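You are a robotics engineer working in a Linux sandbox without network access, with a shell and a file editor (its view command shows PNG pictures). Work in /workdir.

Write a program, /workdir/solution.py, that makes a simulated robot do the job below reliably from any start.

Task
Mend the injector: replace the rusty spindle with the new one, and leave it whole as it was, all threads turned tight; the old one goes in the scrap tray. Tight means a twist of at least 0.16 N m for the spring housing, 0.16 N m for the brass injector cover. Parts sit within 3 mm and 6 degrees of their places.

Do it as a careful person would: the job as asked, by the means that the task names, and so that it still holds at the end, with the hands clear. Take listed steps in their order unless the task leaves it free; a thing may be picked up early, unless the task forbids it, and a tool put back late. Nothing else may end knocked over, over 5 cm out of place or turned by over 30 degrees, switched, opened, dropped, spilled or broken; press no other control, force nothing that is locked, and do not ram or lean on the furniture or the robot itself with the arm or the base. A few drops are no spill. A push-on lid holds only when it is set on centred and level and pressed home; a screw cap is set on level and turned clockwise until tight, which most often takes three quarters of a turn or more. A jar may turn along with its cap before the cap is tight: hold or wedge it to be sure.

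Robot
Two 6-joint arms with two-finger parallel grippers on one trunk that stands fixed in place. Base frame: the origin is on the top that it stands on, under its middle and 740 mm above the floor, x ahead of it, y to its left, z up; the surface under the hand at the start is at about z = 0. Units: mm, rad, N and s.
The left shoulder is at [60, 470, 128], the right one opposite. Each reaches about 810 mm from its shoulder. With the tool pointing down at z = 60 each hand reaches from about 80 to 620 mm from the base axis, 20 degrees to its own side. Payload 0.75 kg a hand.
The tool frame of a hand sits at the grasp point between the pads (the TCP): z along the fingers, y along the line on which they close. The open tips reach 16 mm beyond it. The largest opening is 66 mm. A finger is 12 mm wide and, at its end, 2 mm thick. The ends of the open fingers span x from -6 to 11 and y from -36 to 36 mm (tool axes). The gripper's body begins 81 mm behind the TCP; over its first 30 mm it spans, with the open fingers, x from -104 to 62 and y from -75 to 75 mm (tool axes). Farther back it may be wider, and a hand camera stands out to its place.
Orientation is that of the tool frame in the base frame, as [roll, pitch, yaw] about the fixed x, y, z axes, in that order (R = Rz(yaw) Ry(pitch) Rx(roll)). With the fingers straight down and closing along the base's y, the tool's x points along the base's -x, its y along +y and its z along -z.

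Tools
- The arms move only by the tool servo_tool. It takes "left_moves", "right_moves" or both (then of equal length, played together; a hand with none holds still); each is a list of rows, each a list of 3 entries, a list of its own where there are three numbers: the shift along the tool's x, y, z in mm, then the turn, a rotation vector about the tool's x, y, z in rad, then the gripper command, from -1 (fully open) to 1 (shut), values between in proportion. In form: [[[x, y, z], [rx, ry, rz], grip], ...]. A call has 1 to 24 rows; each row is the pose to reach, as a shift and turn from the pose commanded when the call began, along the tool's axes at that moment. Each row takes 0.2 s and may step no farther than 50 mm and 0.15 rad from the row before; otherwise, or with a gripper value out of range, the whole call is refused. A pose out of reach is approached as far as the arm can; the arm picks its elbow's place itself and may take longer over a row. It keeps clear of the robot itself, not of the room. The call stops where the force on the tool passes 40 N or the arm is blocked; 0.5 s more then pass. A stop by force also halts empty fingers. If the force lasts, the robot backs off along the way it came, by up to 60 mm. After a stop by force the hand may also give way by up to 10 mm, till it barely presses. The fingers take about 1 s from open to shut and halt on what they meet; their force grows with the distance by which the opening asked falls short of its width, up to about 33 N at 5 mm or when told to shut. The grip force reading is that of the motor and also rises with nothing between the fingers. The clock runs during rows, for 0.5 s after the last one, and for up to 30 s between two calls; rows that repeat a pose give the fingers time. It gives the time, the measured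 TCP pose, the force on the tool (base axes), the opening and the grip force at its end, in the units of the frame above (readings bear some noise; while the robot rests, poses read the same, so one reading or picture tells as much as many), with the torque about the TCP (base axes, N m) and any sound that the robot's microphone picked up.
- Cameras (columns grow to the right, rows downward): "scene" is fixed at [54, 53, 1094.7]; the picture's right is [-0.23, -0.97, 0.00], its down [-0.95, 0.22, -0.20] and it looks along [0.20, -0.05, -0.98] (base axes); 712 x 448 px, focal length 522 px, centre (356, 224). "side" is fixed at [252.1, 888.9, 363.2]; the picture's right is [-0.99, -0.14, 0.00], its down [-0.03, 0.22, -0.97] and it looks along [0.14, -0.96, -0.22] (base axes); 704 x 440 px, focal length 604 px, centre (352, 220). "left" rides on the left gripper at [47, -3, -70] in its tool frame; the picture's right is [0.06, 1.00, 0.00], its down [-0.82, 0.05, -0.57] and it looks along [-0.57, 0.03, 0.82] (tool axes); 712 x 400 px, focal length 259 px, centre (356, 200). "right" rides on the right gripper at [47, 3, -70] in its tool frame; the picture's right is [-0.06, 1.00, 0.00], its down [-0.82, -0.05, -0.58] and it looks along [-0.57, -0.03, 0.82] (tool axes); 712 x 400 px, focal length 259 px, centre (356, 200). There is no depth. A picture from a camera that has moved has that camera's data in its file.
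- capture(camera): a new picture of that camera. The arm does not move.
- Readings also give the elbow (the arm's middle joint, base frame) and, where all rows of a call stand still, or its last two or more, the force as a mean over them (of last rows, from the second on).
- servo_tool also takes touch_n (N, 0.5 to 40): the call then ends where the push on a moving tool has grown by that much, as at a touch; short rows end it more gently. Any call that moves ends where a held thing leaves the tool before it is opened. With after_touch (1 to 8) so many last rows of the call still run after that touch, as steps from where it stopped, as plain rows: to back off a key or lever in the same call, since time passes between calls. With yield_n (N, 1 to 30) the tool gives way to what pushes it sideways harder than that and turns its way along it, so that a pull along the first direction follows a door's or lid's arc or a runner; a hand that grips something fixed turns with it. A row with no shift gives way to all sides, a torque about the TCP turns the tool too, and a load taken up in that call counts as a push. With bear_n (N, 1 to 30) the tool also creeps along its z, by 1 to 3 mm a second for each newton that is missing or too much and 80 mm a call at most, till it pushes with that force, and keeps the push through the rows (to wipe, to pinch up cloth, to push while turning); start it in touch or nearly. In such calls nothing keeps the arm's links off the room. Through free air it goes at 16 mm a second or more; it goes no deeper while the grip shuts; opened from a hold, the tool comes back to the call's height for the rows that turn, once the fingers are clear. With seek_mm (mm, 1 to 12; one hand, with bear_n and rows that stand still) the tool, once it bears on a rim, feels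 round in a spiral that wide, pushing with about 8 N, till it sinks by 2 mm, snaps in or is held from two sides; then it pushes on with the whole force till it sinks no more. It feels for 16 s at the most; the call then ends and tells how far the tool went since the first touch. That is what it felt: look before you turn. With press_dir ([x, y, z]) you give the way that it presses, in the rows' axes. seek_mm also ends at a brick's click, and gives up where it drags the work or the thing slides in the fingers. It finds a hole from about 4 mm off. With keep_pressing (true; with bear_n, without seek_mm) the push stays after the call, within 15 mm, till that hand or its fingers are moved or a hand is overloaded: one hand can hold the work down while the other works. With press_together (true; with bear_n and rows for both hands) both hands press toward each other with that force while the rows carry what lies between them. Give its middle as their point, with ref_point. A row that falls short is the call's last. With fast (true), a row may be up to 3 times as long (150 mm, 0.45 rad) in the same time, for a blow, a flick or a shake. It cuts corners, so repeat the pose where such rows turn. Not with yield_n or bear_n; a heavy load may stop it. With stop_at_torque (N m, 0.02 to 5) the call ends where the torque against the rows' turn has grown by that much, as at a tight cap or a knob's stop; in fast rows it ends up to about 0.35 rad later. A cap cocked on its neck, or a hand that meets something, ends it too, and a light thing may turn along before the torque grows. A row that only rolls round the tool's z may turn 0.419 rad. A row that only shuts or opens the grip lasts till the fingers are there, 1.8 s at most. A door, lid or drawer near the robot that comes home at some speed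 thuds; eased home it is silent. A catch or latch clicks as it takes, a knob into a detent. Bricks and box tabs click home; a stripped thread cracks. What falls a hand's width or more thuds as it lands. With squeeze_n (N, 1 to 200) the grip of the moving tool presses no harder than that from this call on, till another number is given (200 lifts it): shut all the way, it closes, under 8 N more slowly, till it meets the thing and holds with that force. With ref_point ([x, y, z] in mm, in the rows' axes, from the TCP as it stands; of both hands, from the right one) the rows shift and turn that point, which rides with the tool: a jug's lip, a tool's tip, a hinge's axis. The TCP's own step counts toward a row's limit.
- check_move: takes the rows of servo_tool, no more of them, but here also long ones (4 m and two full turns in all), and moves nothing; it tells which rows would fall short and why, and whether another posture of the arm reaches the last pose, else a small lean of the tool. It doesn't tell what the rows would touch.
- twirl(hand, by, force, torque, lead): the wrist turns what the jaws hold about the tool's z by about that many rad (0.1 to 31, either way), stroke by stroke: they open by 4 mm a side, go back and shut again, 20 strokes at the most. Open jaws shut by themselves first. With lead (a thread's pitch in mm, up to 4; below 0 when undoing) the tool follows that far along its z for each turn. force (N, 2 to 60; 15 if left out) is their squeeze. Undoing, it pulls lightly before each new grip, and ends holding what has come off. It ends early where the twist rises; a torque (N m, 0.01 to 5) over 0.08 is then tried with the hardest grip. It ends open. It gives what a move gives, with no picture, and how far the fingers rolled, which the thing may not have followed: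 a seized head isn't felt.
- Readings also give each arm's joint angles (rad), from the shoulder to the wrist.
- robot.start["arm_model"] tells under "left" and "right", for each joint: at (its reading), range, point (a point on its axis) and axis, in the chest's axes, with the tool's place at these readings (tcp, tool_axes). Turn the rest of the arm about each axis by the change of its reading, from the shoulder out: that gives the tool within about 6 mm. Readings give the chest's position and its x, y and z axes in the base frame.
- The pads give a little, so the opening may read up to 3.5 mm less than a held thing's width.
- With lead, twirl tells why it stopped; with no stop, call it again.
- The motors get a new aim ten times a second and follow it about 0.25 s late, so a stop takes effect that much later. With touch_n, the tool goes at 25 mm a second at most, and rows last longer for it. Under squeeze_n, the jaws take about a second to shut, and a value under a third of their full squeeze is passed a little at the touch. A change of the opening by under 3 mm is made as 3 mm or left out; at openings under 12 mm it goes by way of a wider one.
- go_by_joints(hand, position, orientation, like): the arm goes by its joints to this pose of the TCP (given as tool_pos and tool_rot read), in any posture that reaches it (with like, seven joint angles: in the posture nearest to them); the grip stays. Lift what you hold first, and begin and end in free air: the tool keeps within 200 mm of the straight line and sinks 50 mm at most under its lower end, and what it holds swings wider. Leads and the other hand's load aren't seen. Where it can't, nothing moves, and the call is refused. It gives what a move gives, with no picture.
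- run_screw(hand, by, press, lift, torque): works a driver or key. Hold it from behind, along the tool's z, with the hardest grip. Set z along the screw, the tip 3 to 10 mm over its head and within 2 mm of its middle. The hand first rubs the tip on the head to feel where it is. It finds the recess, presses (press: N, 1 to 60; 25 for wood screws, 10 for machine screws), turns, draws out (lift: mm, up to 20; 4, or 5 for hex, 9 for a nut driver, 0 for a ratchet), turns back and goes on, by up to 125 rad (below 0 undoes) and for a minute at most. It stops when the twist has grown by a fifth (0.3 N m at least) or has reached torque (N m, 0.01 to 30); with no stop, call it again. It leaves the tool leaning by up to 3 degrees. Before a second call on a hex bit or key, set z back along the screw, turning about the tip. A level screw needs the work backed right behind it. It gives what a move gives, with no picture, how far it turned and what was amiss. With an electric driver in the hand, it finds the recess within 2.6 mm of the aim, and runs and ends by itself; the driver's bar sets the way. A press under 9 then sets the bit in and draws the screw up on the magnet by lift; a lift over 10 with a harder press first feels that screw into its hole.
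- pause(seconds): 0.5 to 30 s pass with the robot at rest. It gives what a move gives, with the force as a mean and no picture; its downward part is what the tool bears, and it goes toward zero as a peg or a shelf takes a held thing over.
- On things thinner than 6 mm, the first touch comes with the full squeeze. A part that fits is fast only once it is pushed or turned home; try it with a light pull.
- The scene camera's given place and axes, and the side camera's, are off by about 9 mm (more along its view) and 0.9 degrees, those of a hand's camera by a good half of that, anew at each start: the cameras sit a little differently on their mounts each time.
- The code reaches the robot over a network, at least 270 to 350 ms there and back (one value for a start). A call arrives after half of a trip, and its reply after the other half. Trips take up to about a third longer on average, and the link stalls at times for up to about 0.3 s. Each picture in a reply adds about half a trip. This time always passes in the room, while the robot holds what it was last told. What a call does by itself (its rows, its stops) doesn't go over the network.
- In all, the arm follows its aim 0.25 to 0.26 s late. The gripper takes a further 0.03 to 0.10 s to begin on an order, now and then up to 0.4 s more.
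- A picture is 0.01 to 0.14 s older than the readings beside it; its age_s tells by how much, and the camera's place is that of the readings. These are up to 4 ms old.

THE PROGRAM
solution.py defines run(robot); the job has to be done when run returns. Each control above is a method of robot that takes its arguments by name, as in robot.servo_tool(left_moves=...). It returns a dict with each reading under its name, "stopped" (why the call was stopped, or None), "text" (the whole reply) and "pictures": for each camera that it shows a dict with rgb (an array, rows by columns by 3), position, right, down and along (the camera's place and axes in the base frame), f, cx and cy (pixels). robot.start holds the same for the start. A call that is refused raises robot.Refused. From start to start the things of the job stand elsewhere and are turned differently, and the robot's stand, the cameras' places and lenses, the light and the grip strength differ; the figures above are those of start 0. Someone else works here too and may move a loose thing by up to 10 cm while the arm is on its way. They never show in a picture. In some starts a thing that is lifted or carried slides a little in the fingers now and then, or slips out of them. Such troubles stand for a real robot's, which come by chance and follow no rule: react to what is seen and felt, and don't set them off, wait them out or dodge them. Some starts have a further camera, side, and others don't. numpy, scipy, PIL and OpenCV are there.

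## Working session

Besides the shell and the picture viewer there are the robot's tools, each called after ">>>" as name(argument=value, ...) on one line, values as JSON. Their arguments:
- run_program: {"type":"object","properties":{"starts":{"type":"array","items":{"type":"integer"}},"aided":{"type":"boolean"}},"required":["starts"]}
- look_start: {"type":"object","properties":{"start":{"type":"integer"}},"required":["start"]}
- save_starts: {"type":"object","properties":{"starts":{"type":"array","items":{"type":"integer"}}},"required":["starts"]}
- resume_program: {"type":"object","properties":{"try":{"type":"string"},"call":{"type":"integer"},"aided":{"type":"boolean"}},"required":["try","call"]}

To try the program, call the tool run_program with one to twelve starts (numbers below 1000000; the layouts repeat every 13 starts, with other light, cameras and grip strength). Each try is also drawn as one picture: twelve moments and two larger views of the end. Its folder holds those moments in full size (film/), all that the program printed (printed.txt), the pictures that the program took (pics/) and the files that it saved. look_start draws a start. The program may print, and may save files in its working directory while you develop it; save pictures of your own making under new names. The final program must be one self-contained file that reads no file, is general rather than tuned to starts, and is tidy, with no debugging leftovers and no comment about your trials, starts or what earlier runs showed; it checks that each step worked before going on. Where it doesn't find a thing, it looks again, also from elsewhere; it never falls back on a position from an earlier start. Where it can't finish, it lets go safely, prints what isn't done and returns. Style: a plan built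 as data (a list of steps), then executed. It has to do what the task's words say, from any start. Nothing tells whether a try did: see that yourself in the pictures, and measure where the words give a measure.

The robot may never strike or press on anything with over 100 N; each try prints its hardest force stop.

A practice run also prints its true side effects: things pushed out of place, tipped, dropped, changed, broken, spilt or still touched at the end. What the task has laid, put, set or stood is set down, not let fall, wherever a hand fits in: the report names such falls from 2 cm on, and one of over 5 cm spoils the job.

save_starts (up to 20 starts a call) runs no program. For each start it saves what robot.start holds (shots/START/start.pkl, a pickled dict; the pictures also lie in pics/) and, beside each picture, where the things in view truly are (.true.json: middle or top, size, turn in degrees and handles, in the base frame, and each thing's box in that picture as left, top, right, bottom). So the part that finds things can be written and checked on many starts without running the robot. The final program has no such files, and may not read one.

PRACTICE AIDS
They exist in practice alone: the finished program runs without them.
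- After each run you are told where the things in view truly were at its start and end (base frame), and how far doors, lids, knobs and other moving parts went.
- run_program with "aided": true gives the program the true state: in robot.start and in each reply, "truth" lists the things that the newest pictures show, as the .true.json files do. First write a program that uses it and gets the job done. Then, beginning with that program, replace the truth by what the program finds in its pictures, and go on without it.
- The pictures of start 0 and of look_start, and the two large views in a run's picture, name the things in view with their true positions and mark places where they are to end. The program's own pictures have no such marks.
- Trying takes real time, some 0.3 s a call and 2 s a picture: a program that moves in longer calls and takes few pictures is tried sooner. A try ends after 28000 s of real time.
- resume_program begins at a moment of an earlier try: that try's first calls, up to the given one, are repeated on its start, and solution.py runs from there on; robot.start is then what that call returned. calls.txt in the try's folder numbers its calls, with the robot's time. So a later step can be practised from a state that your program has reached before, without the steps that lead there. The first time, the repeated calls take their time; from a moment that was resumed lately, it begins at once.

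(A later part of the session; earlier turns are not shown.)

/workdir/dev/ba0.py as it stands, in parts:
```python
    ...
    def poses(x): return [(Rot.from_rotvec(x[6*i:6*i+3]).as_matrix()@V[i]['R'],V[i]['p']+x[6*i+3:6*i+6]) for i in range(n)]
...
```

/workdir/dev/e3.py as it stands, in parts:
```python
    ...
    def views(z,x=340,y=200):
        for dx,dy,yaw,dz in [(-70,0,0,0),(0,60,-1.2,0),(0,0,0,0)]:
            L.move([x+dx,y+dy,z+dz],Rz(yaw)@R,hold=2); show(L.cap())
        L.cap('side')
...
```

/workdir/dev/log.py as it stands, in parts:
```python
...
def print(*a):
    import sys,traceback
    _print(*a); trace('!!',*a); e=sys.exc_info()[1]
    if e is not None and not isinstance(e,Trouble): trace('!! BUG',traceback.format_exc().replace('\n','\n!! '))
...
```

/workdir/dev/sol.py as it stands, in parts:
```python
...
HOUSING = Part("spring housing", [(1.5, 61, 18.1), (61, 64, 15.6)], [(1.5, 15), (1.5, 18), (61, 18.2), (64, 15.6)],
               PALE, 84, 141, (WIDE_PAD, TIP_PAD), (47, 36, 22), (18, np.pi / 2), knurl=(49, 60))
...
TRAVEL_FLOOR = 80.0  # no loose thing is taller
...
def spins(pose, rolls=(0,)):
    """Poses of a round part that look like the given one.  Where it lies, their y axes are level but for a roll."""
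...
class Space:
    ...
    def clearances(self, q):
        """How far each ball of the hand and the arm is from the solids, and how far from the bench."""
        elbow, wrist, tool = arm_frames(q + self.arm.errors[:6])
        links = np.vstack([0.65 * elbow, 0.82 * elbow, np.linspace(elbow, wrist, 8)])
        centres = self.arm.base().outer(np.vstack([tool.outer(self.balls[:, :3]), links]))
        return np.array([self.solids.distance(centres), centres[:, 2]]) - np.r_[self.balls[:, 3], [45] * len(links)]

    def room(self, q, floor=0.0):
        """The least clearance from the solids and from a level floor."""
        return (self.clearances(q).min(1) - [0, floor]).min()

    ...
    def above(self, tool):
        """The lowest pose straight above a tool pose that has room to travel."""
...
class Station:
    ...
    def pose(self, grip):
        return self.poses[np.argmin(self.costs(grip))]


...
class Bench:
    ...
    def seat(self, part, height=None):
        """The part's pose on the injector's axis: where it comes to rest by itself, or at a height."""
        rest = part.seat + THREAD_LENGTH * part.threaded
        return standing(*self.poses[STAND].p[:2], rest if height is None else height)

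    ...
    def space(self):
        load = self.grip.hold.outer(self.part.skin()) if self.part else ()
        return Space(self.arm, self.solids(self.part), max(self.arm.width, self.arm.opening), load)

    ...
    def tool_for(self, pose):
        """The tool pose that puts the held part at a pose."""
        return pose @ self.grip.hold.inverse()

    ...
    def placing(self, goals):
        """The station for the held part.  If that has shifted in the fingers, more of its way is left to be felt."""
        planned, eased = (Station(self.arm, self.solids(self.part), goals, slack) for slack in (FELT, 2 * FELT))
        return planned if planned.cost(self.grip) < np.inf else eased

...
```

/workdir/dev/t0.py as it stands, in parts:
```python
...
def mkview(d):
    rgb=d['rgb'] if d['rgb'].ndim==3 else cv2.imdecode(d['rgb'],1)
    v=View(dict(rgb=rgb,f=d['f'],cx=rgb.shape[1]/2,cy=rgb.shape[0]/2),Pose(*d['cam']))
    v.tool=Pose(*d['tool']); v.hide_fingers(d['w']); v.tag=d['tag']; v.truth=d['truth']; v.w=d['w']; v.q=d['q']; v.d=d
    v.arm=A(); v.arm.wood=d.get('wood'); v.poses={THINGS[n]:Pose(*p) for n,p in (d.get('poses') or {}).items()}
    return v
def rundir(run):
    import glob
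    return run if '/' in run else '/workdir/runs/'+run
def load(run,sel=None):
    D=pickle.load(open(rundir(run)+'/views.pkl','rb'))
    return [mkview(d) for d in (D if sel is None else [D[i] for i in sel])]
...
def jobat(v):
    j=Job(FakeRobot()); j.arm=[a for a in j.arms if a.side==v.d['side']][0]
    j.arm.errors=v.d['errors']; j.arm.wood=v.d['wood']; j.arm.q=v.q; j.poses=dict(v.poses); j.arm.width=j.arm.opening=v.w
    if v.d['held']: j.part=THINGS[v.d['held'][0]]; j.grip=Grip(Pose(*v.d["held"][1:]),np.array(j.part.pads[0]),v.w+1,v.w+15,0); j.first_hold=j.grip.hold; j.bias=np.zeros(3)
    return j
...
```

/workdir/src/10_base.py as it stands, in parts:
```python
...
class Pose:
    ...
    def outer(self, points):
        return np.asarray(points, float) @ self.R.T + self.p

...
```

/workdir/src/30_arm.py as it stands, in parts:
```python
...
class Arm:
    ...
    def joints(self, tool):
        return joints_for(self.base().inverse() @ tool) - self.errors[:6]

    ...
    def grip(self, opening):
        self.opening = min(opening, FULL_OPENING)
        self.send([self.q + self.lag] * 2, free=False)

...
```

>>> run_program(starts=[140,142,143,146,147,149,150,151,167], aided=true)

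```text
start 140: the program ran to its end; ended at 1430 s after 681 calls; force stops 0; side effects: none; picture: runs/045_start140/film.png
truly, at the start (base frame, mm): new spindle middle [184.0, 276.0, 38.0], turned 72.0 degrees; brass injector cover middle [190.0, 200.0, 114.0], turned -90.0 degrees; scrap tray top [280.0, -20.0, 4.0], turned -90.0 degrees; leaflet middle [531.0, 187.0, 133.0], turned -83.0 degrees; wax tin middle [577.0, -411.0, 23.0], turned -83.0 degrees; carton middle [590.0, -290.0, 45.0], turned -90.0 degrees
truly, at the end (base frame, mm): new spindle middle [190.0, 200.0, 102.0], turned 88.0 degrees; brass injector cover middle [190.0, 200.0, 114.0], turned -50.0 degrees; rusty spindle middle [277.0, -16.0, 14.0], turned -163.0 degrees; scrap tray top [280.0, -20.0, 4.0], turned -90.0 degrees; wax tin middle [577.0, -411.0, 23.0], turned -83.0 degrees; carton middle [590.0, -290.0, 45.0], turned -90.0 degrees
Trouble in the step 'fit the spring': the blue pressure spring is no longer there
The injector is mended.

start 142: the program ran to its end; ended at 1619 s after 739 calls; force stops 0; side effects: none; picture: runs/045_start142/film.png
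truly, at the start (base frame, mm): new spindle middle [146.0, 56.0, 10.0], turned -104.0 degrees; brass injector cover middle [340.0, 200.0, 114.0], turned -90.0 degrees; scrap tray top [430.0, -20.0, 4.0], turned -90.0 degrees; leaflet middle [633.0, 289.0, 133.0], turned -74.0 degrees; spindle block middle [244.0, 43.0, 15.0], turned -102.0 degrees
truly, at the end (base frame, mm): new spindle middle [340.0, 200.0, 102.0], turned 161.0 degrees; brass injector cover middle [340.0, 200.0, 114.0], turned -66.0 degrees; rusty spindle middle [436.0, -14.0, 14.0], turned -23.0 degrees; scrap tray top [430.0, -20.0, 4.0], turned -90.0 degrees; steel wear strip middle [163.0, 680.0, 6.0], turned -102.0 degrees
Trouble in the step 'fit the new spindle': the new spindle did not slide on
Trouble in the step 'fit the collar': the bronze spring collar is no longer there
The injector is mended.

start 143: the program ran to its end; ended at 1411 s after 646 calls; force stops 0; side effects: none; picture: runs/045_start143/film.png
truly, at the start (base frame, mm): new spindle middle [286.0, 129.0, 38.0], turned 158.0 degrees; brass injector cover middle [340.0, 200.0, 114.0], turned -90.0 degrees; scrap tray top [430.0, -20.0, 4.0], turned -90.0 degrees; steel wear strip middle [163.0, 680.0, 6.0], turned -102.0 degrees
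truly, at the end (base frame, mm): new spindle middle [340.0, 200.0, 102.0], turned 97.0 degrees; brass injector cover middle [340.0, 200.0, 114.0], turned -37.0 degrees; rusty spindle middle [434.0, -17.0, 14.0], turned -27.0 degrees; scrap tray top [430.0, -20.0, 4.0], turned -90.0 degrees; steel wear strip middle [163.0, 680.0, 6.0], turned -102.0 degrees
Trouble in the step 'fit the spring housing': the spring housing is not where it was
The injector is mended.

start 146: the program ran to its end; ended at 1267 s after 628 calls; force stops 0; side effects: none; picture: runs/045_start146/film.png
truly, at the start (base frame, mm): new spindle middle [156.0, 72.0, 38.0], turned 33.0 degrees; brass injector cover middle [140.0, 150.0, 114.0], turned -90.0 degrees; scrap tray top [230.0, -70.0, 4.0], turned -90.0 degrees; leaflet middle [386.0, 277.0, 133.0], turned -105.0 degrees; wax tin middle [527.0, -461.0, 23.0], turned -83.0 degrees; carton middle [540.0, -340.0, 45.0], turned -90.0 degrees
truly, at the end (base frame, mm): new spindle middle [140.0, 150.0, 102.0], turned 18.0 degrees; brass injector cover middle [140.0, 150.0, 114.0], turned -116.0 degrees; rusty spindle middle [231.0, -65.0, 14.0], turned 176.0 degrees; scrap tray top [230.0, -70.0, 4.0], turned -90.0 degrees; leaflet middle [386.0, 277.0, 133.0], turned -105.0 degrees; wax tin middle [527.0, -461.0, 23.0], turned -83.0 degrees; carton middle [540.0, -340.0, 45.0], turned -90.0 degrees
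The injector is mended.

start 147: the program ran to its end; ended at 1883 s after 856 calls; force stops 0; side effects: none; picture: runs/045_start147/film.png
truly, at the start (base frame, mm): new spindle middle [142.0, 124.0, 38.0], turned -27.0 degrees; brass injector cover middle [140.0, 200.0, 114.0], turned -90.0 degrees; scrap tray top [230.0, -20.0, 4.0], turned -90.0 degrees; leaflet middle [320.0, 292.0, 133.0], turned -78.0 degrees; wax tin middle [527.0, -411.0, 23.0], turned -83.0 degrees; carton middle [540.0, -290.0, 45.0], turned -90.0 degrees
truly, at the end (base frame, mm): new spindle middle [140.0, 200.0, 102.0], turned -26.0 degrees; brass injector cover middle [140.0, 200.0, 114.0], turned -76.0 degrees; rusty spindle middle [238.0, -16.0, 14.0], turned -92.0 degrees; scrap tray top [230.0, -20.0, 4.0], turned -90.0 degrees; leaflet middle [320.0, 292.0, 133.0], turned -78.0 degrees; wax tin middle [527.0, -411.0, 23.0], turned -83.0 degrees
Trouble in the step 'fit the spring housing': the left arm was stopped: stopped in row 12 (left hand): the held thing left the tool; the commanded pose is now the measured one
Trouble in the step 'fit the spring housing': the left arm was stopped: stopped in row 16 (left hand): the held thing left the tool; the commanded pose is now the measured one
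Trouble in the step 'fit the spring housing': there is no clear way for the left arm
Trouble in the step 'fit the spring housing': there is no clear way for the left arm
Trouble in the step 'fit the spring housing': there is no clear way for the left arm
Trouble in the step 'fit the spring housing': there is no clear way for the left arm
The injector is mended.

start 149: the program ran to its end; ended at 1687 s after 742 calls; force stops 0; side effects: none; picture: runs/045_start149/film.png
truly, at the start (base frame, mm): new spindle middle [96.0, -139.0, 10.0], turned 114.0 degrees; brass injector cover middle [240.0, 200.0, 114.0], turned -90.0 degrees; scrap tray top [315.0, 52.0, 4.0], turned 72.0 degrees; leaflet middle [552.0, 183.0, 133.0], turned -85.0 degrees; scrap tray middle [315.0, 52.0, 14.0], turned 72.0 degrees
truly, at the end (base frame, mm): new spindle middle [240.0, 200.0, 102.0], turned 149.0 degrees; brass injector cover middle [240.0, 200.0, 114.0], turned -59.0 degrees; rusty spindle middle [320.0, 58.0, 14.0], turned 121.0 degrees; scrap tray top [315.0, 52.0, 4.0], turned 72.0 degrees
Trouble in the step 'lay the new spindle ready': the fingers did not close properly on the new spindle
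Trouble in the step 'lay the new spindle ready': the new spindle is not where it was
The injector is mended.

start 150: the program ran to its end; ended at 1458 s after 692 calls; force stops 0; side effects: none; picture: runs/045_start150/film.png
truly, at the start (base frame, mm): new spindle middle [191.0, 186.0, 38.0], turned 100.0 degrees; brass injector cover middle [140.0, 200.0, 114.0], turned -90.0 degrees; scrap tray top [230.0, -20.0, 4.0], turned -90.0 degrees; leaflet middle [470.0, 165.0, 133.0], turned -87.0 degrees; wax tin middle [527.0, -411.0, 23.0], turned -83.0 degrees; carton middle [540.0, -290.0, 45.0], turned -90.0 degrees
truly, at the end (base frame, mm): new spindle middle [140.0, 200.0, 102.0], turned 133.0 degrees; brass injector cover middle [140.0, 200.0, 114.0], turned -94.0 degrees; rusty spindle middle [236.0, -17.0, 14.0], turned 169.0 degrees; scrap tray top [230.0, -20.0, 4.0], turned -90.0 degrees; wax tin middle [527.0, -411.0, 23.0], turned -83.0 degrees; carton middle [540.0, -290.0, 45.0], turned -90.0 degrees
Trouble in the step 'unscrew the spring housing and set it aside': the left arm was stopped: stopped in row 7 (left hand): the held thing left the tool; the commanded pose is now the measured one
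The injector is mended.

start 151: the program ran to its end; ended at 1346 s after 625 calls; force stops 0; side effects: none; picture: runs/045_start151/film.png
truly, at the start (base frame, mm): new spindle middle [134.0, 44.0, 38.0], turned 53.0 degrees; brass injector cover middle [190.0, 200.0, 114.0], turned -90.0 degrees; scrap tray top [280.0, -20.0, 4.0], turned -90.0 degrees; leaflet middle [408.0, 287.0, 133.0], turned -95.0 degrees; wax tin middle [577.0, -411.0, 23.0], turned -83.0 degrees; carton middle [590.0, -290.0, 45.0], turned -90.0 degrees
truly, at the end (base frame, mm): new spindle middle [190.0, 200.0, 102.0], turned 129.0 degrees; brass injector cover middle [190.0, 200.0, 114.0], turned -58.0 degrees; rusty spindle middle [278.0, -13.0, 14.0], turned -163.0 degrees; scrap tray top [280.0, -20.0, 4.0], turned -90.0 degrees; leaflet middle [408.0, 287.0, 133.0], turned -95.0 degrees; wax tin middle [577.0, -411.0, 23.0], turned -83.0 degrees; carton middle [590.0, -290.0, 45.0], turned -90.0 degrees
The injector is mended.

start 167: the program ran to its end; ended at 1413 s after 654 calls; force stops 0; side effects: none; picture: runs/045_start167/film.png
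truly, at the start (base frame, mm): new spindle middle [242.0, 69.0, 10.0], turned 172.0 degrees; brass injector cover middle [240.0, 200.0, 114.0], turned -90.0 degrees; scrap tray top [330.0, -20.0, 4.0], turned -90.0 degrees; leaflet middle [465.0, 301.0, 133.0], turned -83.0 degrees; wax tin middle [627.0, -411.0, 23.0], turned -83.0 degrees
truly, at the end (base frame, mm): new spindle middle [240.0, 200.0, 102.0], turned 27.0 degrees; brass injector cover middle [240.0, 200.0, 114.0], turned -57.0 degrees; rusty spindle middle [340.0, -19.0, 14.0], turned -179.0 degrees; scrap tray top [330.0, -20.0, 4.0], turned -90.0 degrees; leaflet middle [465.0, 301.0, 133.0], turned -83.0 degrees; wax tin middle [627.0, -411.0, 23.0], turned -83.0 degrees
The injector is mended.
```

```bash
cd /workdir; grep -a -n -A140 "^== fit the spring housing 0" runs/045_start147/log.txt | grep -v "^[0-9]*-notice\|\[view" | cut -c1-230 | head -120
```

```text
371:== fit the spring housing 0 901.70
375-refit spring housing [357.07   1.83  -0.63] [-0.13  0.25 -0.59] 0.69 695
382-  way left 0.25 0.99 [-1.01  0.8   0.92 -0.    1.4   0.04]
384-refit spring housing [357.11   1.79  -0.65] [ 0.04 -0.05 -0.01] 0.79 232
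386-refit spring housing [357.49   1.52  -0.6 ] [ 0.37 -0.27  0.05] 0.79 232
387-closed spring housing 34.80 | true [ 220. -199.   32.] tilt 0
389-measure spring housing [-0.71  0.42 52.46] [ 0.35 -0.3  -0.  ] [0.8, 0.8, 0.8, 0.8, 0.8, 0.79] 159
390-bias spring housing [-0.81  0.04  1.54] [-0.51  0.71  1.68]
391-   ~reply 950.40 stopped in row 12 (left hand): the held thing left the tool; the commanded pose is now the measured one ['stopped in row 12 (left hand): the held thing left the tool; the commanded pose is now the measured one
392-!! Trouble in the step 'fit the spring housing': the left arm was stopped: stopped in row 12 (left hand): the held thing left the tool; the commanded pose is now the measured one
393-== fit the spring housing 1 950.40
403-search spring housing [([376.0, 24.0, 18.0], 0.37, 0.35), ([385.0, 33.0, 16.0], 0.68, 0.63), ([385.0, 33.0, 16.0], 0.68, 0.64)]
404-knurl 0.01 0.12
409-search spring housing [([384.0, 32.0, 18.0], 0.73, 0.7), ([396.0, 45.0, 17.0], 0.35, 0.33), ([384.0, 33.0, 18.0], 0.73, 0.69)]
410-knurl 0.16 0.02
411-relay spring housing right [384.28 -87.66  18.  ] [-0.5   0.87  0.  ] 65.64
423-calibrate 181 9108 0.33 [-10.82  -8.25   4.54  35.66  13.98  -8.02  -5.23   0.8   -1.54   0.31   3.71   0.82   0.99   7.16   1.71  -0.4 ]
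427-refit spring housing [362.14   9.52  15.9 ] [ 0.11  0.63 -1.32] 0.74 695
434-  way right 12.13 7.53 [ 1.05  0.66  1.4  -0.28  0.52 -2.73]
436-refit spring housing [361.85   9.55  15.92] [-0.3   0.04  0.02] 0.65 174
438-refit spring housing [361.88   9.54  16.05] [ 0.04 -0.01  0.14] 0.62 172
439-closed spring housing 35.00 | true [ 246. -168.   18.] tilt 90
441-measure spring housing [-30.35   2.56 -17.59] [ 1.02 -3.65 -1.74] [0.72, 0.72, 0.72, 0.72, 0.72, 0.64] 115
442-bias spring housing [ 0.64  0.05 -0.9 ] [ 0.2   1.28 -1.15]
444-measure spring housing [-31.04   2.57 -16.65] [ 0.14  0.36 -0.18] [0.65, 0.65, 0.65, 0.65, 0.59, 0.65] 114
446-measure spring housing [-32.31   2.23 -14.89] [-0.08  2.73  0.32] [0.7, 0.7, 0.67, 0.7, 0.7, 0.7] 118
447-down spring housing [ 0.36  0.04 -0.43] | true [ 230. -261.   18.] tilt 90
448-   ~moved 1169.10 spring housing [370.0, -61.0, 18.0] -> [364.0, -65.0, 18.0] 90 tool [365.78 -57.52  21.19]
450-refit spring housing [383.1  -87.84  18.02] [-1.32 -0.09  0.02] 0.31 178
454-refit spring housing [376.81 -92.62  16.72] [-7.61 -4.87 -1.28] 0.57 662
461-relay spring housing left [398.28 -19.95   0.  ] [0. 0. 1.] 32.30
465-refit spring housing [376.41 -91.73  17.25] [-0.4   0.89  0.52] 0.63 606
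472-  way left 18.77 12.07 [-1.13  0.59  1.56  0.58  0.34 -0.48]
474-refit spring housing [377.24 -91.73  17.22] [ 0.83  0.   -0.02] 0.68 225
476-refit spring housing [377.84 -91.81  17.19] [ 0.6  -0.08 -0.04] 0.73 226
477-closed spring housing 35.20 | true [ 223. -266.   18.] tilt 90
479-measure spring housing [-35.     0.3   40.58] [0.36 0.46 0.45] [0.76, 0.76, 0.76, 0.76, 0.76, 0.76] 194
480-bias spring housing [-0.34  0.01  0.55] [-0.71  1.17  0.3 ]
481-   ~reply 1262.30 stopped in row 16 (left hand): the held thing left the tool; the commanded pose is now the measured one ['stopped in row 16 (left hand): the held thing left the tool; the commanded pose is now the measured on
482-!! Trouble in the step 'fit the spring housing': the left arm was stopped: stopped in row 16 (left hand): the held thing left the tool; the commanded pose is now the measured one
483-== fit the spring housing 2 1262.30
493-search spring housing [([314.0, 34.0, 18.0], 0.74, 0.67), ([314.0, 33.0, 19.0], 0.6, 0.55), ([314.0, 33.0, 18.0], 0.63, 0.58)]
494-knurl 0.02 0.24
499-search spring housing [([309.0, 50.0, 17.0], 0.4, 0.37), ([314.0, 34.0, 18.0], 0.61, 0.59), ([314.0, 34.0, 18.0], 0.63, 0.6)]
500-knurl 0.43 0.02
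501-relay spring housing left [428.28  -9.95   0.  ] [0. 0. 1.] 34.55
505-refit spring housing [305.31  64.8   16.59] [-0.42 -0.09 -0.06] 0.68 655
```

```bash
cd /workdir; grep -a -B14 -A3 "did not slide on" runs/045_start142/log.txt | grep -v "^notice" | cut -c1-200; echo; grep -a -B16 -A3 "did not close prop" runs/045_start149/log.txt | grep -v "^notice" | cut -c1-200;  grep -a -B8 -A1 "no longer there\|not where it was" runs/045_start14[0239]/log.txt | grep -a "moved\|Trouble" | cut -c1-220
```

```text
   [view 89]
measure new spindle [-44.72  -0.5   38.08] [0.46 0.78 0.79] [0.77, 0.77, 0.53, 0.6, 0.77, 0.77] 110
bias new spindle [ 0.31 -0.01 -0.47] [-0.19  0.11 -0.79]
   [view 90]
measure new spindle [-45.16  -0.36  38.63] [-0.09 -0.11 -0.15] [0.76, 0.76, 0.76, 0.76, 0.76, 0.76] 108
   [view 91]
measure new spindle [-45.53   0.04  39.88] [-0.18  0.23 -0.29] [0.76, 0.76, 0.76, 0.76, 0.76, 0.75] 110
   [view 92]
measure new spindle [-44.89   0.1   39.47] [-0.02  0.37 -0.03] [0.77, 0.77, 0.77, 0.77, 0.78, 0.78] 110
aligned new spindle [ 0.3  -0.06 32.45] | true [  1.  -1. 134.] tilt 1
  want 81.00 [ 1.18 -3.69 93.22]
   [view 93]
measure new spindle [-46.18   0.85  36.99] [-0.4  -2.94 -0.7 ] [0.81, 0.81, 0.81, 0.67, 0.81, 0.81] 120
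inserted new spindle [ 2.61 -1.18 29.34] [-0.03 -0.02  1.  ] | true [  2.  -3. 131.] tilt 2
!! Trouble in the step 'fit the new spindle': the new spindle did not slide on
== fit the new spindle 1 779.70
   [view 94]
measure new spindle [-45.33   1.56  39.48] [-0.13  3.28 -0.3 ] [0.73, 0.73, 0.59, 0.73, 0.73, 0.73] 104

   [view 21]
   [view 22]
   [view 23]
refit new spindle [  69.03 -108.82   15.76] [ 0.82  1.07 -0.83] 0.67 968
  way left 14.00 24.27 [-1.33  0.99  0.78 -0.63  1.4   2.87]
   [view 24]
refit new spindle [  69.42 -109.16   15.78] [ 0.38 -0.34  0.01] 0.77 255
   [view 25]
refit new spindle [  69.51 -108.93   15.78] [0.09 0.23 0.  ] 0.73 240
   ~moved 161.90 new spindle [96.0, -139.0, 10.0] -> [87.0, -144.0, 10.0] 90 tool [  84.65 -120.9    21.93]
   ~moved 163.50 new spindle [87.0, -144.0, 10.0] -> [91.0, -145.0, 10.0] 98 tool [  83.96 -120.81   22.85]
closed new spindle 0.00 | true [-149. -345.   10.] tilt 98
!! Trouble in the step 'lay the new spindle ready': the fingers did not close properly on the new spindle
== lay the new spindle ready 1 163.50
   ~moved 166.20 new spindle [91.0, -145.0, 10.0] -> [75.0, -169.0, 10.0] 99 tool [  84.35 -120.31   21.84]
relay new spindle left [366.5  224.16  16.27] [-0.   -0.99 -0.16] 57.17
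runs/045_start140/log.txt-   ~moved 732.90 blue pressure spring [249.0, 92.0, 13.0] -> [304.0, 74.0, 13.0] 0 tool [242.74  82.66  45.23]
runs/045_start140/log.txt:!! Trouble in the step 'fit the spring': the blue pressure spring is no longer there
runs/045_start142/log.txt-   ~moved 979.10 bronze spring collar [429.0, 369.0, 6.0] -> [474.0, 329.0, 6.0] 0 tool [438.32 365.52  33.09]
runs/045_start142/log.txt:!! Trouble in the step 'fit the collar': the bronze spring collar is no longer there
runs/045_start143/log.txt-   ~moved 881.00 spring housing [341.0, 351.0, 32.0] -> [389.0, 325.0, 32.0] 0 tool [344.42 354.25 116.5 ]
runs/045_start143/log.txt:!! Trouble in the step 'fit the spring housing': the spring housing is not where it was
runs/045_start149/log.txt-!! Trouble in the step 'lay the new spindle ready': the fingers did not close properly on the new spindle
runs/045_start149/log.txt-   ~moved 166.20 new spindle [91.0, -145.0, 10.0] -> [75.0, -169.0, 10.0] 99 tool [  84.35 -120.31   21.84]
runs/045_start149/log.txt:!! Trouble in the step 'lay the new spindle ready': the new spindle is not where it was
```

```bash
cd /workdir; sed -n 505,640p runs/045_start147/log.txt | grep -av "^notice" | cut -c1-230 | head -90; for d in runs/0[34]*; do [ -f $d/log.txt ] && grep -aq "way left .* \[-1.33  0.9" $d/log.txt && { echo $d; grep -a -A8 -m1 "way left .* \[-1.33  0.9" $d/log.txt | grep -a "moved\|Trouble\|closed" | cut -c1-170; }; done
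```

```text
refit spring housing [305.31  64.8   16.59] [-0.42 -0.09 -0.06] 0.68 655
  way left 10.16 9.76 [-1.07  0.93  0.81  0.07  1.7   0.22]
   [view 168]
refit spring housing [305.45  64.65  16.54] [ 0.14 -0.15 -0.06] 0.73 170
   [view 169]
refit spring housing [305.48  64.8   16.44] [ 0.03  0.15 -0.1 ] 0.72 167
closed spring housing 34.70 | true [ 177. -168.   18.] tilt 90
   [view 170]
measure spring housing [31.35  0.86 16.29] [-0.09 -1.37  0.22] [0.77, 0.77, 0.76, 0.66, 0.77, 0.77] 120
bias spring housing [-0.57  0.03  1.01] [-2.74  0.62 -0.23]
   [view 171]
measure spring housing [31.6   0.97 16.13] [-0.08 -0.97  0.21] [0.74, 0.74, 0.74, 0.73, 0.73, 0.74] 122
   [view 172]
measure spring housing [31.69  1.06 15.88] [-0.03  0.2   0.07] [0.73, 0.73, 0.73, 0.72, 0.73, 0.73] 122
down spring housing [0.74 0.32 0.42] | true [ 293. -211.   33.] tilt 4
   [view 173]
refit spring housing [428.85  -9.46   0.  ] [0. 0. 0.] 0.00 0
   [view 174]
   [view 175]
   [view 176]
refit spring housing [428.47 -10.73  -0.12] [-0.38 -1.27 -0.12] 0.76 590
   [view 177]
   [view 178]
   [view 179]
refit spring housing [428.56 -10.49  -0.14] [ 0.09  0.25 -0.01] 0.76 593
  way left 3.42 1.59 [-0.96  0.79  0.97  0.14  1.09 -0.48]
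   [view 180]
refit spring housing [428.7  -10.66  -0.17] [ 0.13 -0.17 -0.04] 0.73 226
   [view 181]
refit spring housing [428.29 -10.45  -0.26] [-0.4   0.2  -0.09] 0.68 213
closed spring housing 34.80 | true [ 291. -212.   32.] tilt 0
   [view 182]
measure spring housing [11.12  0.9  47.21] [-0.42  0.35  0.13] [0.67, 0.67, 0.65, 0.65, 0.67, 0.63] 141
bias spring housing [-0.25  0.01  0.51] [-2.82  1.5  -0.75]
   [view 183]
measure spring housing [11.46  0.77 46.53] [ 0.22 -0.4  -0.07] [0.76, 0.76, 0.76, 0.74, 0.75, 0.76] 139
!! Trouble in the step 'fit the spring housing': there is no clear way for the left arm
== fit the spring housing 3 1433.70
!! Trouble in the step 'fit the spring housing': there is no clear way for the left arm
== fit the spring housing 4 1435.70
!! Trouble in the step 'fit the spring housing': there is no clear way for the left arm
== fit the spring housing 5 1437.00
!! Trouble in the step 'fit the spring housing': there is no clear way for the left arm
== fit the spring housing 6 1438.30
   [view 184]
measure spring housing [11.43  0.74 46.28] [ 0.03 -0.44 -0.01] [0.78, 0.78, 0.78, 0.78, 0.78, 0.79] 137
   [view 185]
measure spring housing [11.38  0.74 46.27] [-0.02 -0.03  0.  ] [0.79, 0.79, 0.79, 0.79, 0.79, 0.79] 137
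aligned spring housing [ 0.33 -0.48 54.71] | true [  2.   0. 173.] tilt 0
  want 136.00 [ -0.59   0.2  135.46]
  want 126.00 [ -0.33   0.18 126.34]
  want 116.00 [ -0.21  -0.03 115.42]
  want 106.00 [ -0.36   0.52 106.22]
  want 96.00 [ 0.05 -0.07 96.1 ]
   ~reply 1473.80 stopped in row 8 (left hand): the force on the tool changed by as much as was asked; the commanded pose now lies on the row's line, as far along as the tool got ["stopped in row 8 (left hand): the force on the to
   ~reply 1476.40 stopped in row 7 (left hand): the force on the tool changed by as much as was asked; the commanded pose now lies on the row's line, as far along as the tool got ["stopped in row 7 (left hand): the force on the to
   [view 186]
measure spring housing [11.51  0.06 48.67] [ 0.9  -0.9  -0.27] [0.8, 0.8, 0.8, 0.8, 0.8, 0.8] 141
inserted spring housing [-1.51 -0.34  0.14] [ 0.01 -0.01  1.  ] | true [  0.   0. 121.] tilt 0
   [view 187]
   [view 188]
   [view 189]
refit spring housing [137.15 201.61  89.02] [-0.42  0.32  0.02] 0.72 695
== tighten the spring housing 0 1499.90
   [view 190]
   [view 191]
   [view 192]
refit spring housing [137.26 201.55  88.77] [ 0.11 -0.05 -0.25] 0.75 694
   [view 193]
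refit spring housing [137.19 201.27  88.68] [-0.07 -0.28 -0.09] 0.73 232
   [view 194]
refit spring housing [137.4  201.44  88.65] [ 0.21  0.17 -0.03] 0.75 223
closed spring housing 34.80 | true [  0.   0. 121.] tilt 0
stroke 3.00 None -0.01 [136.95 200.73 137.18]
closed spring housing 35.20 | true [  0.   0. 120.] tilt 0
stroke 5.99 None -0.02 [136.84 200.72 135.68]
closed spring housing 34.80 | true [  0.   0. 119.] tilt 0
stroke 8.98 None -0.02 [137.04 200.82 134.88]
closed spring housing 35.10 | true [  0.   0. 119.] tilt 0
stroke 11.97 None -0.04 [136.93 200.81 134.18]
closed spring housing 35.20 | true [  0.   0. 118.] tilt 0
stroke 14.97 None -0.02 [137.53 200.71 133.48]
closed spring housing 34.70 | true [  0.   0. 117.] tilt 0
stroke 17.96 None -0.02 [136.93 200.91 133.29]
closed spring housing 35.20 | true [  0.   0. 117.] tilt 0
   ~reply 1601.40 stopped in row 9 (left hand): the torque grew by the amount asked; the commanded pose is now the measured one ['stopped in row 9 (left hand): the torque grew by the amount asked; the commanded pose is now the mea
stroke 19.01 stopped in row 9 (left hand): the torque grew by the amount asked; the commanded pose is now the measured one 0.38 [136.93 200.81 133.7 ]
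closed spring housing 35.20 | true [  0.   0. 116.] tilt 0
snug -1.52 0.05 0.18
snug -1.50 0.05 0.27
runs/039_start110
   ~moved 147.10 new spindle [96.0, -139.0, 10.0] -> [86.0, -146.0, 10.0] 99 tool [  82.82 -121.72   41.33]
!! Trouble in the step 'lay the new spindle ready': the new spindle is no longer there
   ~moved 151.90 new spindle [86.0, -147.0, 10.0] -> [78.0, -156.0, 10.0] 99 tool [  86.95 -121.67   22.71]
runs/042_start136
   ~moved 149.80 new spindle [96.0, -139.0, 10.0] -> [86.0, -147.0, 10.0] 99 tool [  84.74 -123.53   28.53]
!! Trouble in the step 'lay the new spindle ready': the new spindle is no longer there
runs/045_start149
   ~moved 161.90 new spindle [96.0, -139.0, 10.0] -> [87.0, -144.0, 10.0] 90 tool [  84.65 -120.9    21.93]
   ~moved 163.50 new spindle [87.0, -144.0, 10.0] -> [91.0, -145.0, 10.0] 98 tool [  83.96 -120.81   22.85]
closed new spindle 0.00 | true [-149. -345.   10.] tilt 98
!! Trouble in the step 'lay the new spindle ready': the fingers did not close properly on the new spindle
```

```bash
cd /workdir; for d in runs/0[2-4]*; do s=${d##*start}; [ $((s%13)) = 6 ] && [ -f $d/log.txt ] && { echo $d; sed -n '/^== lay the new/,/^== unscrew the cover/p' $d/log.txt | grep -a "relay\|way \|Trouble\|moved" | cut -c1-150; }; done 2>/dev/null | tail -90; cat > dev/t44.py <<'EOF'
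from t0 import *
cv2.setNumThreads(1)
D=pickle.load(open(rundir('045_start147')+'/views.pkl','rb'))
v=mkview(D[183]); j=jobat(v); j.grip.opening=50
print(v.q, D[184]['q'], {t.name:p.p for t,p in j.poses.items()})
st=j.placing(spins(j.seat(HOUSING))); goal=st.pose(j.grip); sp=j.space(); ab=sp.above(j.tool_for(goal))
start,end=j.arm.q,j.arm.joints(ab); print(start,end,ab.p)
for lift in np.outer(np.linspace(0, 0.5, 11), np.eye(6)[1]):
    across = np.linspace(start - lift, end - lift, 20)
    r=[sp.room(q, TRAVEL_FLOOR) for q in across]; k=int(np.argmin(r)); c=sp.clearances(across[k])
    print(lift[1],[round(sp.room(q-lift),1) for q in (start,end)],round(min(r),1),k,c[0].argmin(),len(c[0]),c[1].min())
EOF
cd dev; python3 t44.py
```

```text
runs/021_start6
relay right [356.28 204.79  16.27] [-0.   -0.99 -0.16] 30.92
  way right 5.20 7.38 [ 1.02  0.03  2.53  1.32  0.66 -2.13]
!! Trouble in the step 'lay the new spindle ready': the rows must be a list of 1 to 24 entries
!! Trouble in the step 'lay the new spindle ready': there is no free place for the new spindle
!! Trouble in the step 'lay the new spindle ready': there is no free place for the new spindle
!! Trouble in the step 'lay the new spindle ready': there is no free place for the new spindle
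!! Trouble in the step 'lay the new spindle ready': there is no free place for the new spindle
!! Trouble in the step 'lay the new spindle ready': there is no free place for the new spindle
!! Trouble in the step 'lay the new spindle ready': there is no free place for the new spindle
!! Trouble in the step 'put down what the hand holds': there is no free place for the new spindle
!! Trouble in the step 'put down what the hand holds': there is no free place for the new spindle
!! Trouble in the step 'put down what the hand holds': there is no free place for the new spindle
!! Trouble in the step 'put down what the hand holds': there is no free place for the new spindle
!! Trouble in the step 'put down what the hand holds': there is no free place for the new spindle
!! Trouble in the step 'put down what the hand holds': there is no free place for the new spindle
!! Trouble in the step 'put down what the hand holds': there is no free place for the new spindle
runs/022_start19
relay right [357.46 213.82  16.27] [-0.   -0.99 -0.16] 32.44
!! Trouble in the step 'lay the new spindle ready': there is no way to take the new spindle
relay right [395.98 198.86  16.27] [-0.49 -0.86 -0.16] 31.95
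  way right 5.20 7.54 [ 1.01  0.03  2.52  1.29  0.66 -2.11]
   ~moved 230.40 new spindle [96.0, -139.0, 10.0] -> [90.0, -139.0, 10.0] 99 tool [  96.89 -158.73   19.33]
runs/022_start6
relay right [356.48 204.85  16.27] [-0.   -0.99 -0.16] 32.33
  way right 5.20 7.41 [ 1.01  0.03  2.53  1.31  0.66 -2.13]
runs/023_start32
relay right [145.05  97.    16.27] [ 0.86 -0.49 -0.16] 32.52
  way right 5.20 7.31 [ 1.01  0.04  2.52  1.31  0.66 -2.13]
   ~moved 236.60 new spindle [181.0, 85.0, 12.0] -> [184.0, 88.0, 10.0] 99 tool [196.88  71.69  20.39]
runs/025_start45
!! Trouble in the step 'lay the new spindle ready': the new spindle is out of reach
!! Trouble in the step 'lay the new spindle ready': there is no clear way for the left arm
!! Trouble in the step 'lay the new spindle ready': there is no clear way for the left arm
!! Trouble in the step 'lay the new spindle ready': there is no clear way for the left arm
!! Trouble in the step 'lay the new spindle ready': there is no clear way for the left arm
!! Trouble in the step 'lay the new spindle ready': there is no clear way for the left arm
!! Trouble in the step 'lay the new spindle ready': there is no clear way for the left arm
!! Trouble in the step 'lay the new spindle ready': there is no clear way for the left arm
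!! Trouble in the step 'lay the new spindle ready': there is no clear way for the left arm
!! Trouble in the step 'lay the new spindle ready': there is no clear way for the left arm
runs/026_start45
relay new spindle left [366.96 149.39  16.27] [ 0.    0.99 -0.16] 54.01
  way left 14.00 24.42 [-1.33  0.98  0.8  -0.62  1.37  2.89]
runs/026_start58
relay new spindle left [367.6  151.13  16.27] [ 0.    0.99 -0.16] 53.47
  way left 14.00 23.77 [-1.32  0.98  0.79 -0.63  1.39  2.87]
runs/029_start71
relay new spindle left [366.74 150.88  16.27] [ 0.    0.99 -0.16] 53.36
  way left 14.00 24.38 [-1.33  0.98  0.79 -0.63  1.39  2.88]
   ~moved 163.80 new spindle [96.0, -139.0, 10.0] -> [97.0, -136.0, 10.0] 90 tool [  84.53 -119.41   18.81]
runs/033_start84
relay new spindle left [367.71 151.12  16.27] [ 0.    0.99 -0.16] 53.29
  way left 14.00 23.89 [-1.32  0.99  0.78 -0.63  1.4   2.87]
runs/037_start84
relay new spindle left [367.78 151.07  16.27] [ 0.    0.99 -0.16] 53.18
  way left 14.00 23.80 [-1.32  0.99  0.78 -0.63  1.4   2.87]
runs/039_start110
relay new spindle left [366.33 150.04  16.27] [ 0.    0.99 -0.16] 53.63
  way left 14.00 24.07 [-1.33  0.98  0.79 -0.63  1.39  2.87]
   ~moved 147.10 new spindle [96.0, -139.0, 10.0] -> [86.0, -146.0, 10.0] 99 tool [  82.82 -121.72   41.33]
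!! Trouble in the step 'lay the new spindle ready': the new spindle is no longer there
   ~moved 151.90 new spindle [86.0, -147.0, 10.0] -> [78.0, -156.0, 10.0] 99 tool [  86.95 -121.67   22.71]
relay new spindle right [144.25 105.59  16.27] [ 0.86 -0.49 -0.16] 31.02
  way right 4.60 7.00 [ 1.    0.09  2.42  1.04  0.86 -2.2 ]
runs/040_start123
relay new spindle left [366.93 150.88  16.27] [ 0.    0.99 -0.16] 53.38
  way left 14.00 23.89 [-1.32  1.    0.77 -0.63  1.41  2.87]
runs/042_start136
relay new spindle left [366.73 160.21  16.27] [ 0.    0.99 -0.16] 54.01
  way left 14.00 24.13 [-1.33  0.98  0.79 -0.62  1.39  2.87]
   ~moved 149.80 new spindle [96.0, -139.0, 10.0] -> [86.0, -147.0, 10.0] 99 tool [  84.74 -123.53   28.53]
!! Trouble in the step 'lay the new spindle ready': the new spindle is no longer there
!! Trouble in the step 'lay the new spindle ready': the left arm fell short
relay new spindle right [144.65  95.76  16.27] [ 0.86 -0.49 -0.16] 31.34
  way right 4.60 7.32 [ 1.    0.07  2.48  1.17  0.77 -2.17]
runs/045_start149
relay new spindle left [366.5  150.08  16.27] [ 0.    0.99 -0.16] 53.49
  way left 14.00 24.27 [-1.33  0.99  0.78 -0.63  1.4   2.87]
   ~moved 161.90 new spindle [96.0, -139.0, 10.0] -> [87.0, -144.0, 10.0] 90 tool [  84.65 -120.9    21.93]
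   ~moved 163.50 new spindle [87.0, -144.0, 10.0] -> [91.0, -145.0, 10.0] 98 tool [  83.96 -120.81   22.85]
!! Trouble in the step 'lay the new spindle ready': the fingers did not close properly on the new spindle
   ~moved 166.20 new spindle [91.0, -145.0, 10.0] -> [75.0, -169.0, 10.0] 99 tool [  84.35 -120.31   21.84]
relay new spindle left [366.5  224.16  16.27] [-0.   -0.99 -0.16] 57.17
!! Trouble in the step 'lay the new spindle ready': the new spindle is not where it was
relay new spindle right [144.43  95.64  16.27] [ 0.86 -0.49 -0.16] 31.03
  way right 4.60 7.17 [ 0.99  0.15  2.34  0.89  1.01 -2.31]
   ~moved 380.80 new spindle [182.0, 79.0, 10.0] -> [184.0, 83.0, 10.0] 99 tool [194.83  67.03  18.44]
   ~moved 384.70 new spindle [184.0, 83.0, 10.0] -> [178.0, 72.0, 10.0] 99 tool [194.34  66.13 108.6 ]
[-0.96  0.81  0.6   0.11  1.47 -0.42] [-1.16 -0.12  1.82 -0.18  1.66  2.51] {'leaflet': array([315.88, 293.39,   1.3 ]), 'scrap tray': array([228.4 , -19.7 ,   1.18]), 'brass injector cover': array([157.56, 321.28,  -0.04]), 'injector': array([137.57, 201.29,   0.71]), 'spindle block': array([107.76,   1.65,   0.84]), 'new spindle': array([137.14, 201.52,  64.22]), 'blue pressure spring': array([136.65, 201.52, 104.56]), 'bronze spring collar': array([137.68, 202.05, 130.21]), 'rusty spindle': array([199.48, -21.49,  20.28]), 'spring housing': array([428.29, -10.45,  -0.26])}
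[-0.96  0.81  0.6   0.11  1.47 -0.42] [-1.1  -0.39  2.08 -0.27  1.27  1.04] [138.73 204.36 201.96]
0.0 [np.float64(12.6), np.float64(15.9)] -2.7 3 173 266 129.1793288319282
0.05 [np.float64(7.3), np.float64(28.7)] -2.2 2 173 266 149.47907766188254
0.1 [np.float64(0.7), np.float64(41.4)] 0.7 0 173 266 158.9180732386587
0.15000000000000002 [np.float64(21.9), np.float64(54.0)] 21.9 0 173 266 188.10117524485196
0.2 [np.float64(27.3), np.float64(66.4)] 27.3 0 81 266 217.1341169309179
0.25 [np.float64(44.0), np.float64(78.6)] 44.0 0 63 266 227.2845854027288
0.30000000000000004 [np.float64(52.9), np.float64(88.7)] 51.2 3 187 266 255.5915011026609
0.35000000000000003 [np.float64(60.7), np.float64(83.8)] 54.0 2 187 266 254.290770161573
0.4 [np.float64(63.0), np.float64(78.5)] 63.0 0 188 266 246.11938368435295
0.45 [np.float64(81.6), np.float64(72.8)] 72.8 19 256 266 242.80842977070284
0.5 [np.float64(86.7), np.float64(66.7)] 66.7 19 256 266 236.69183237489847
```

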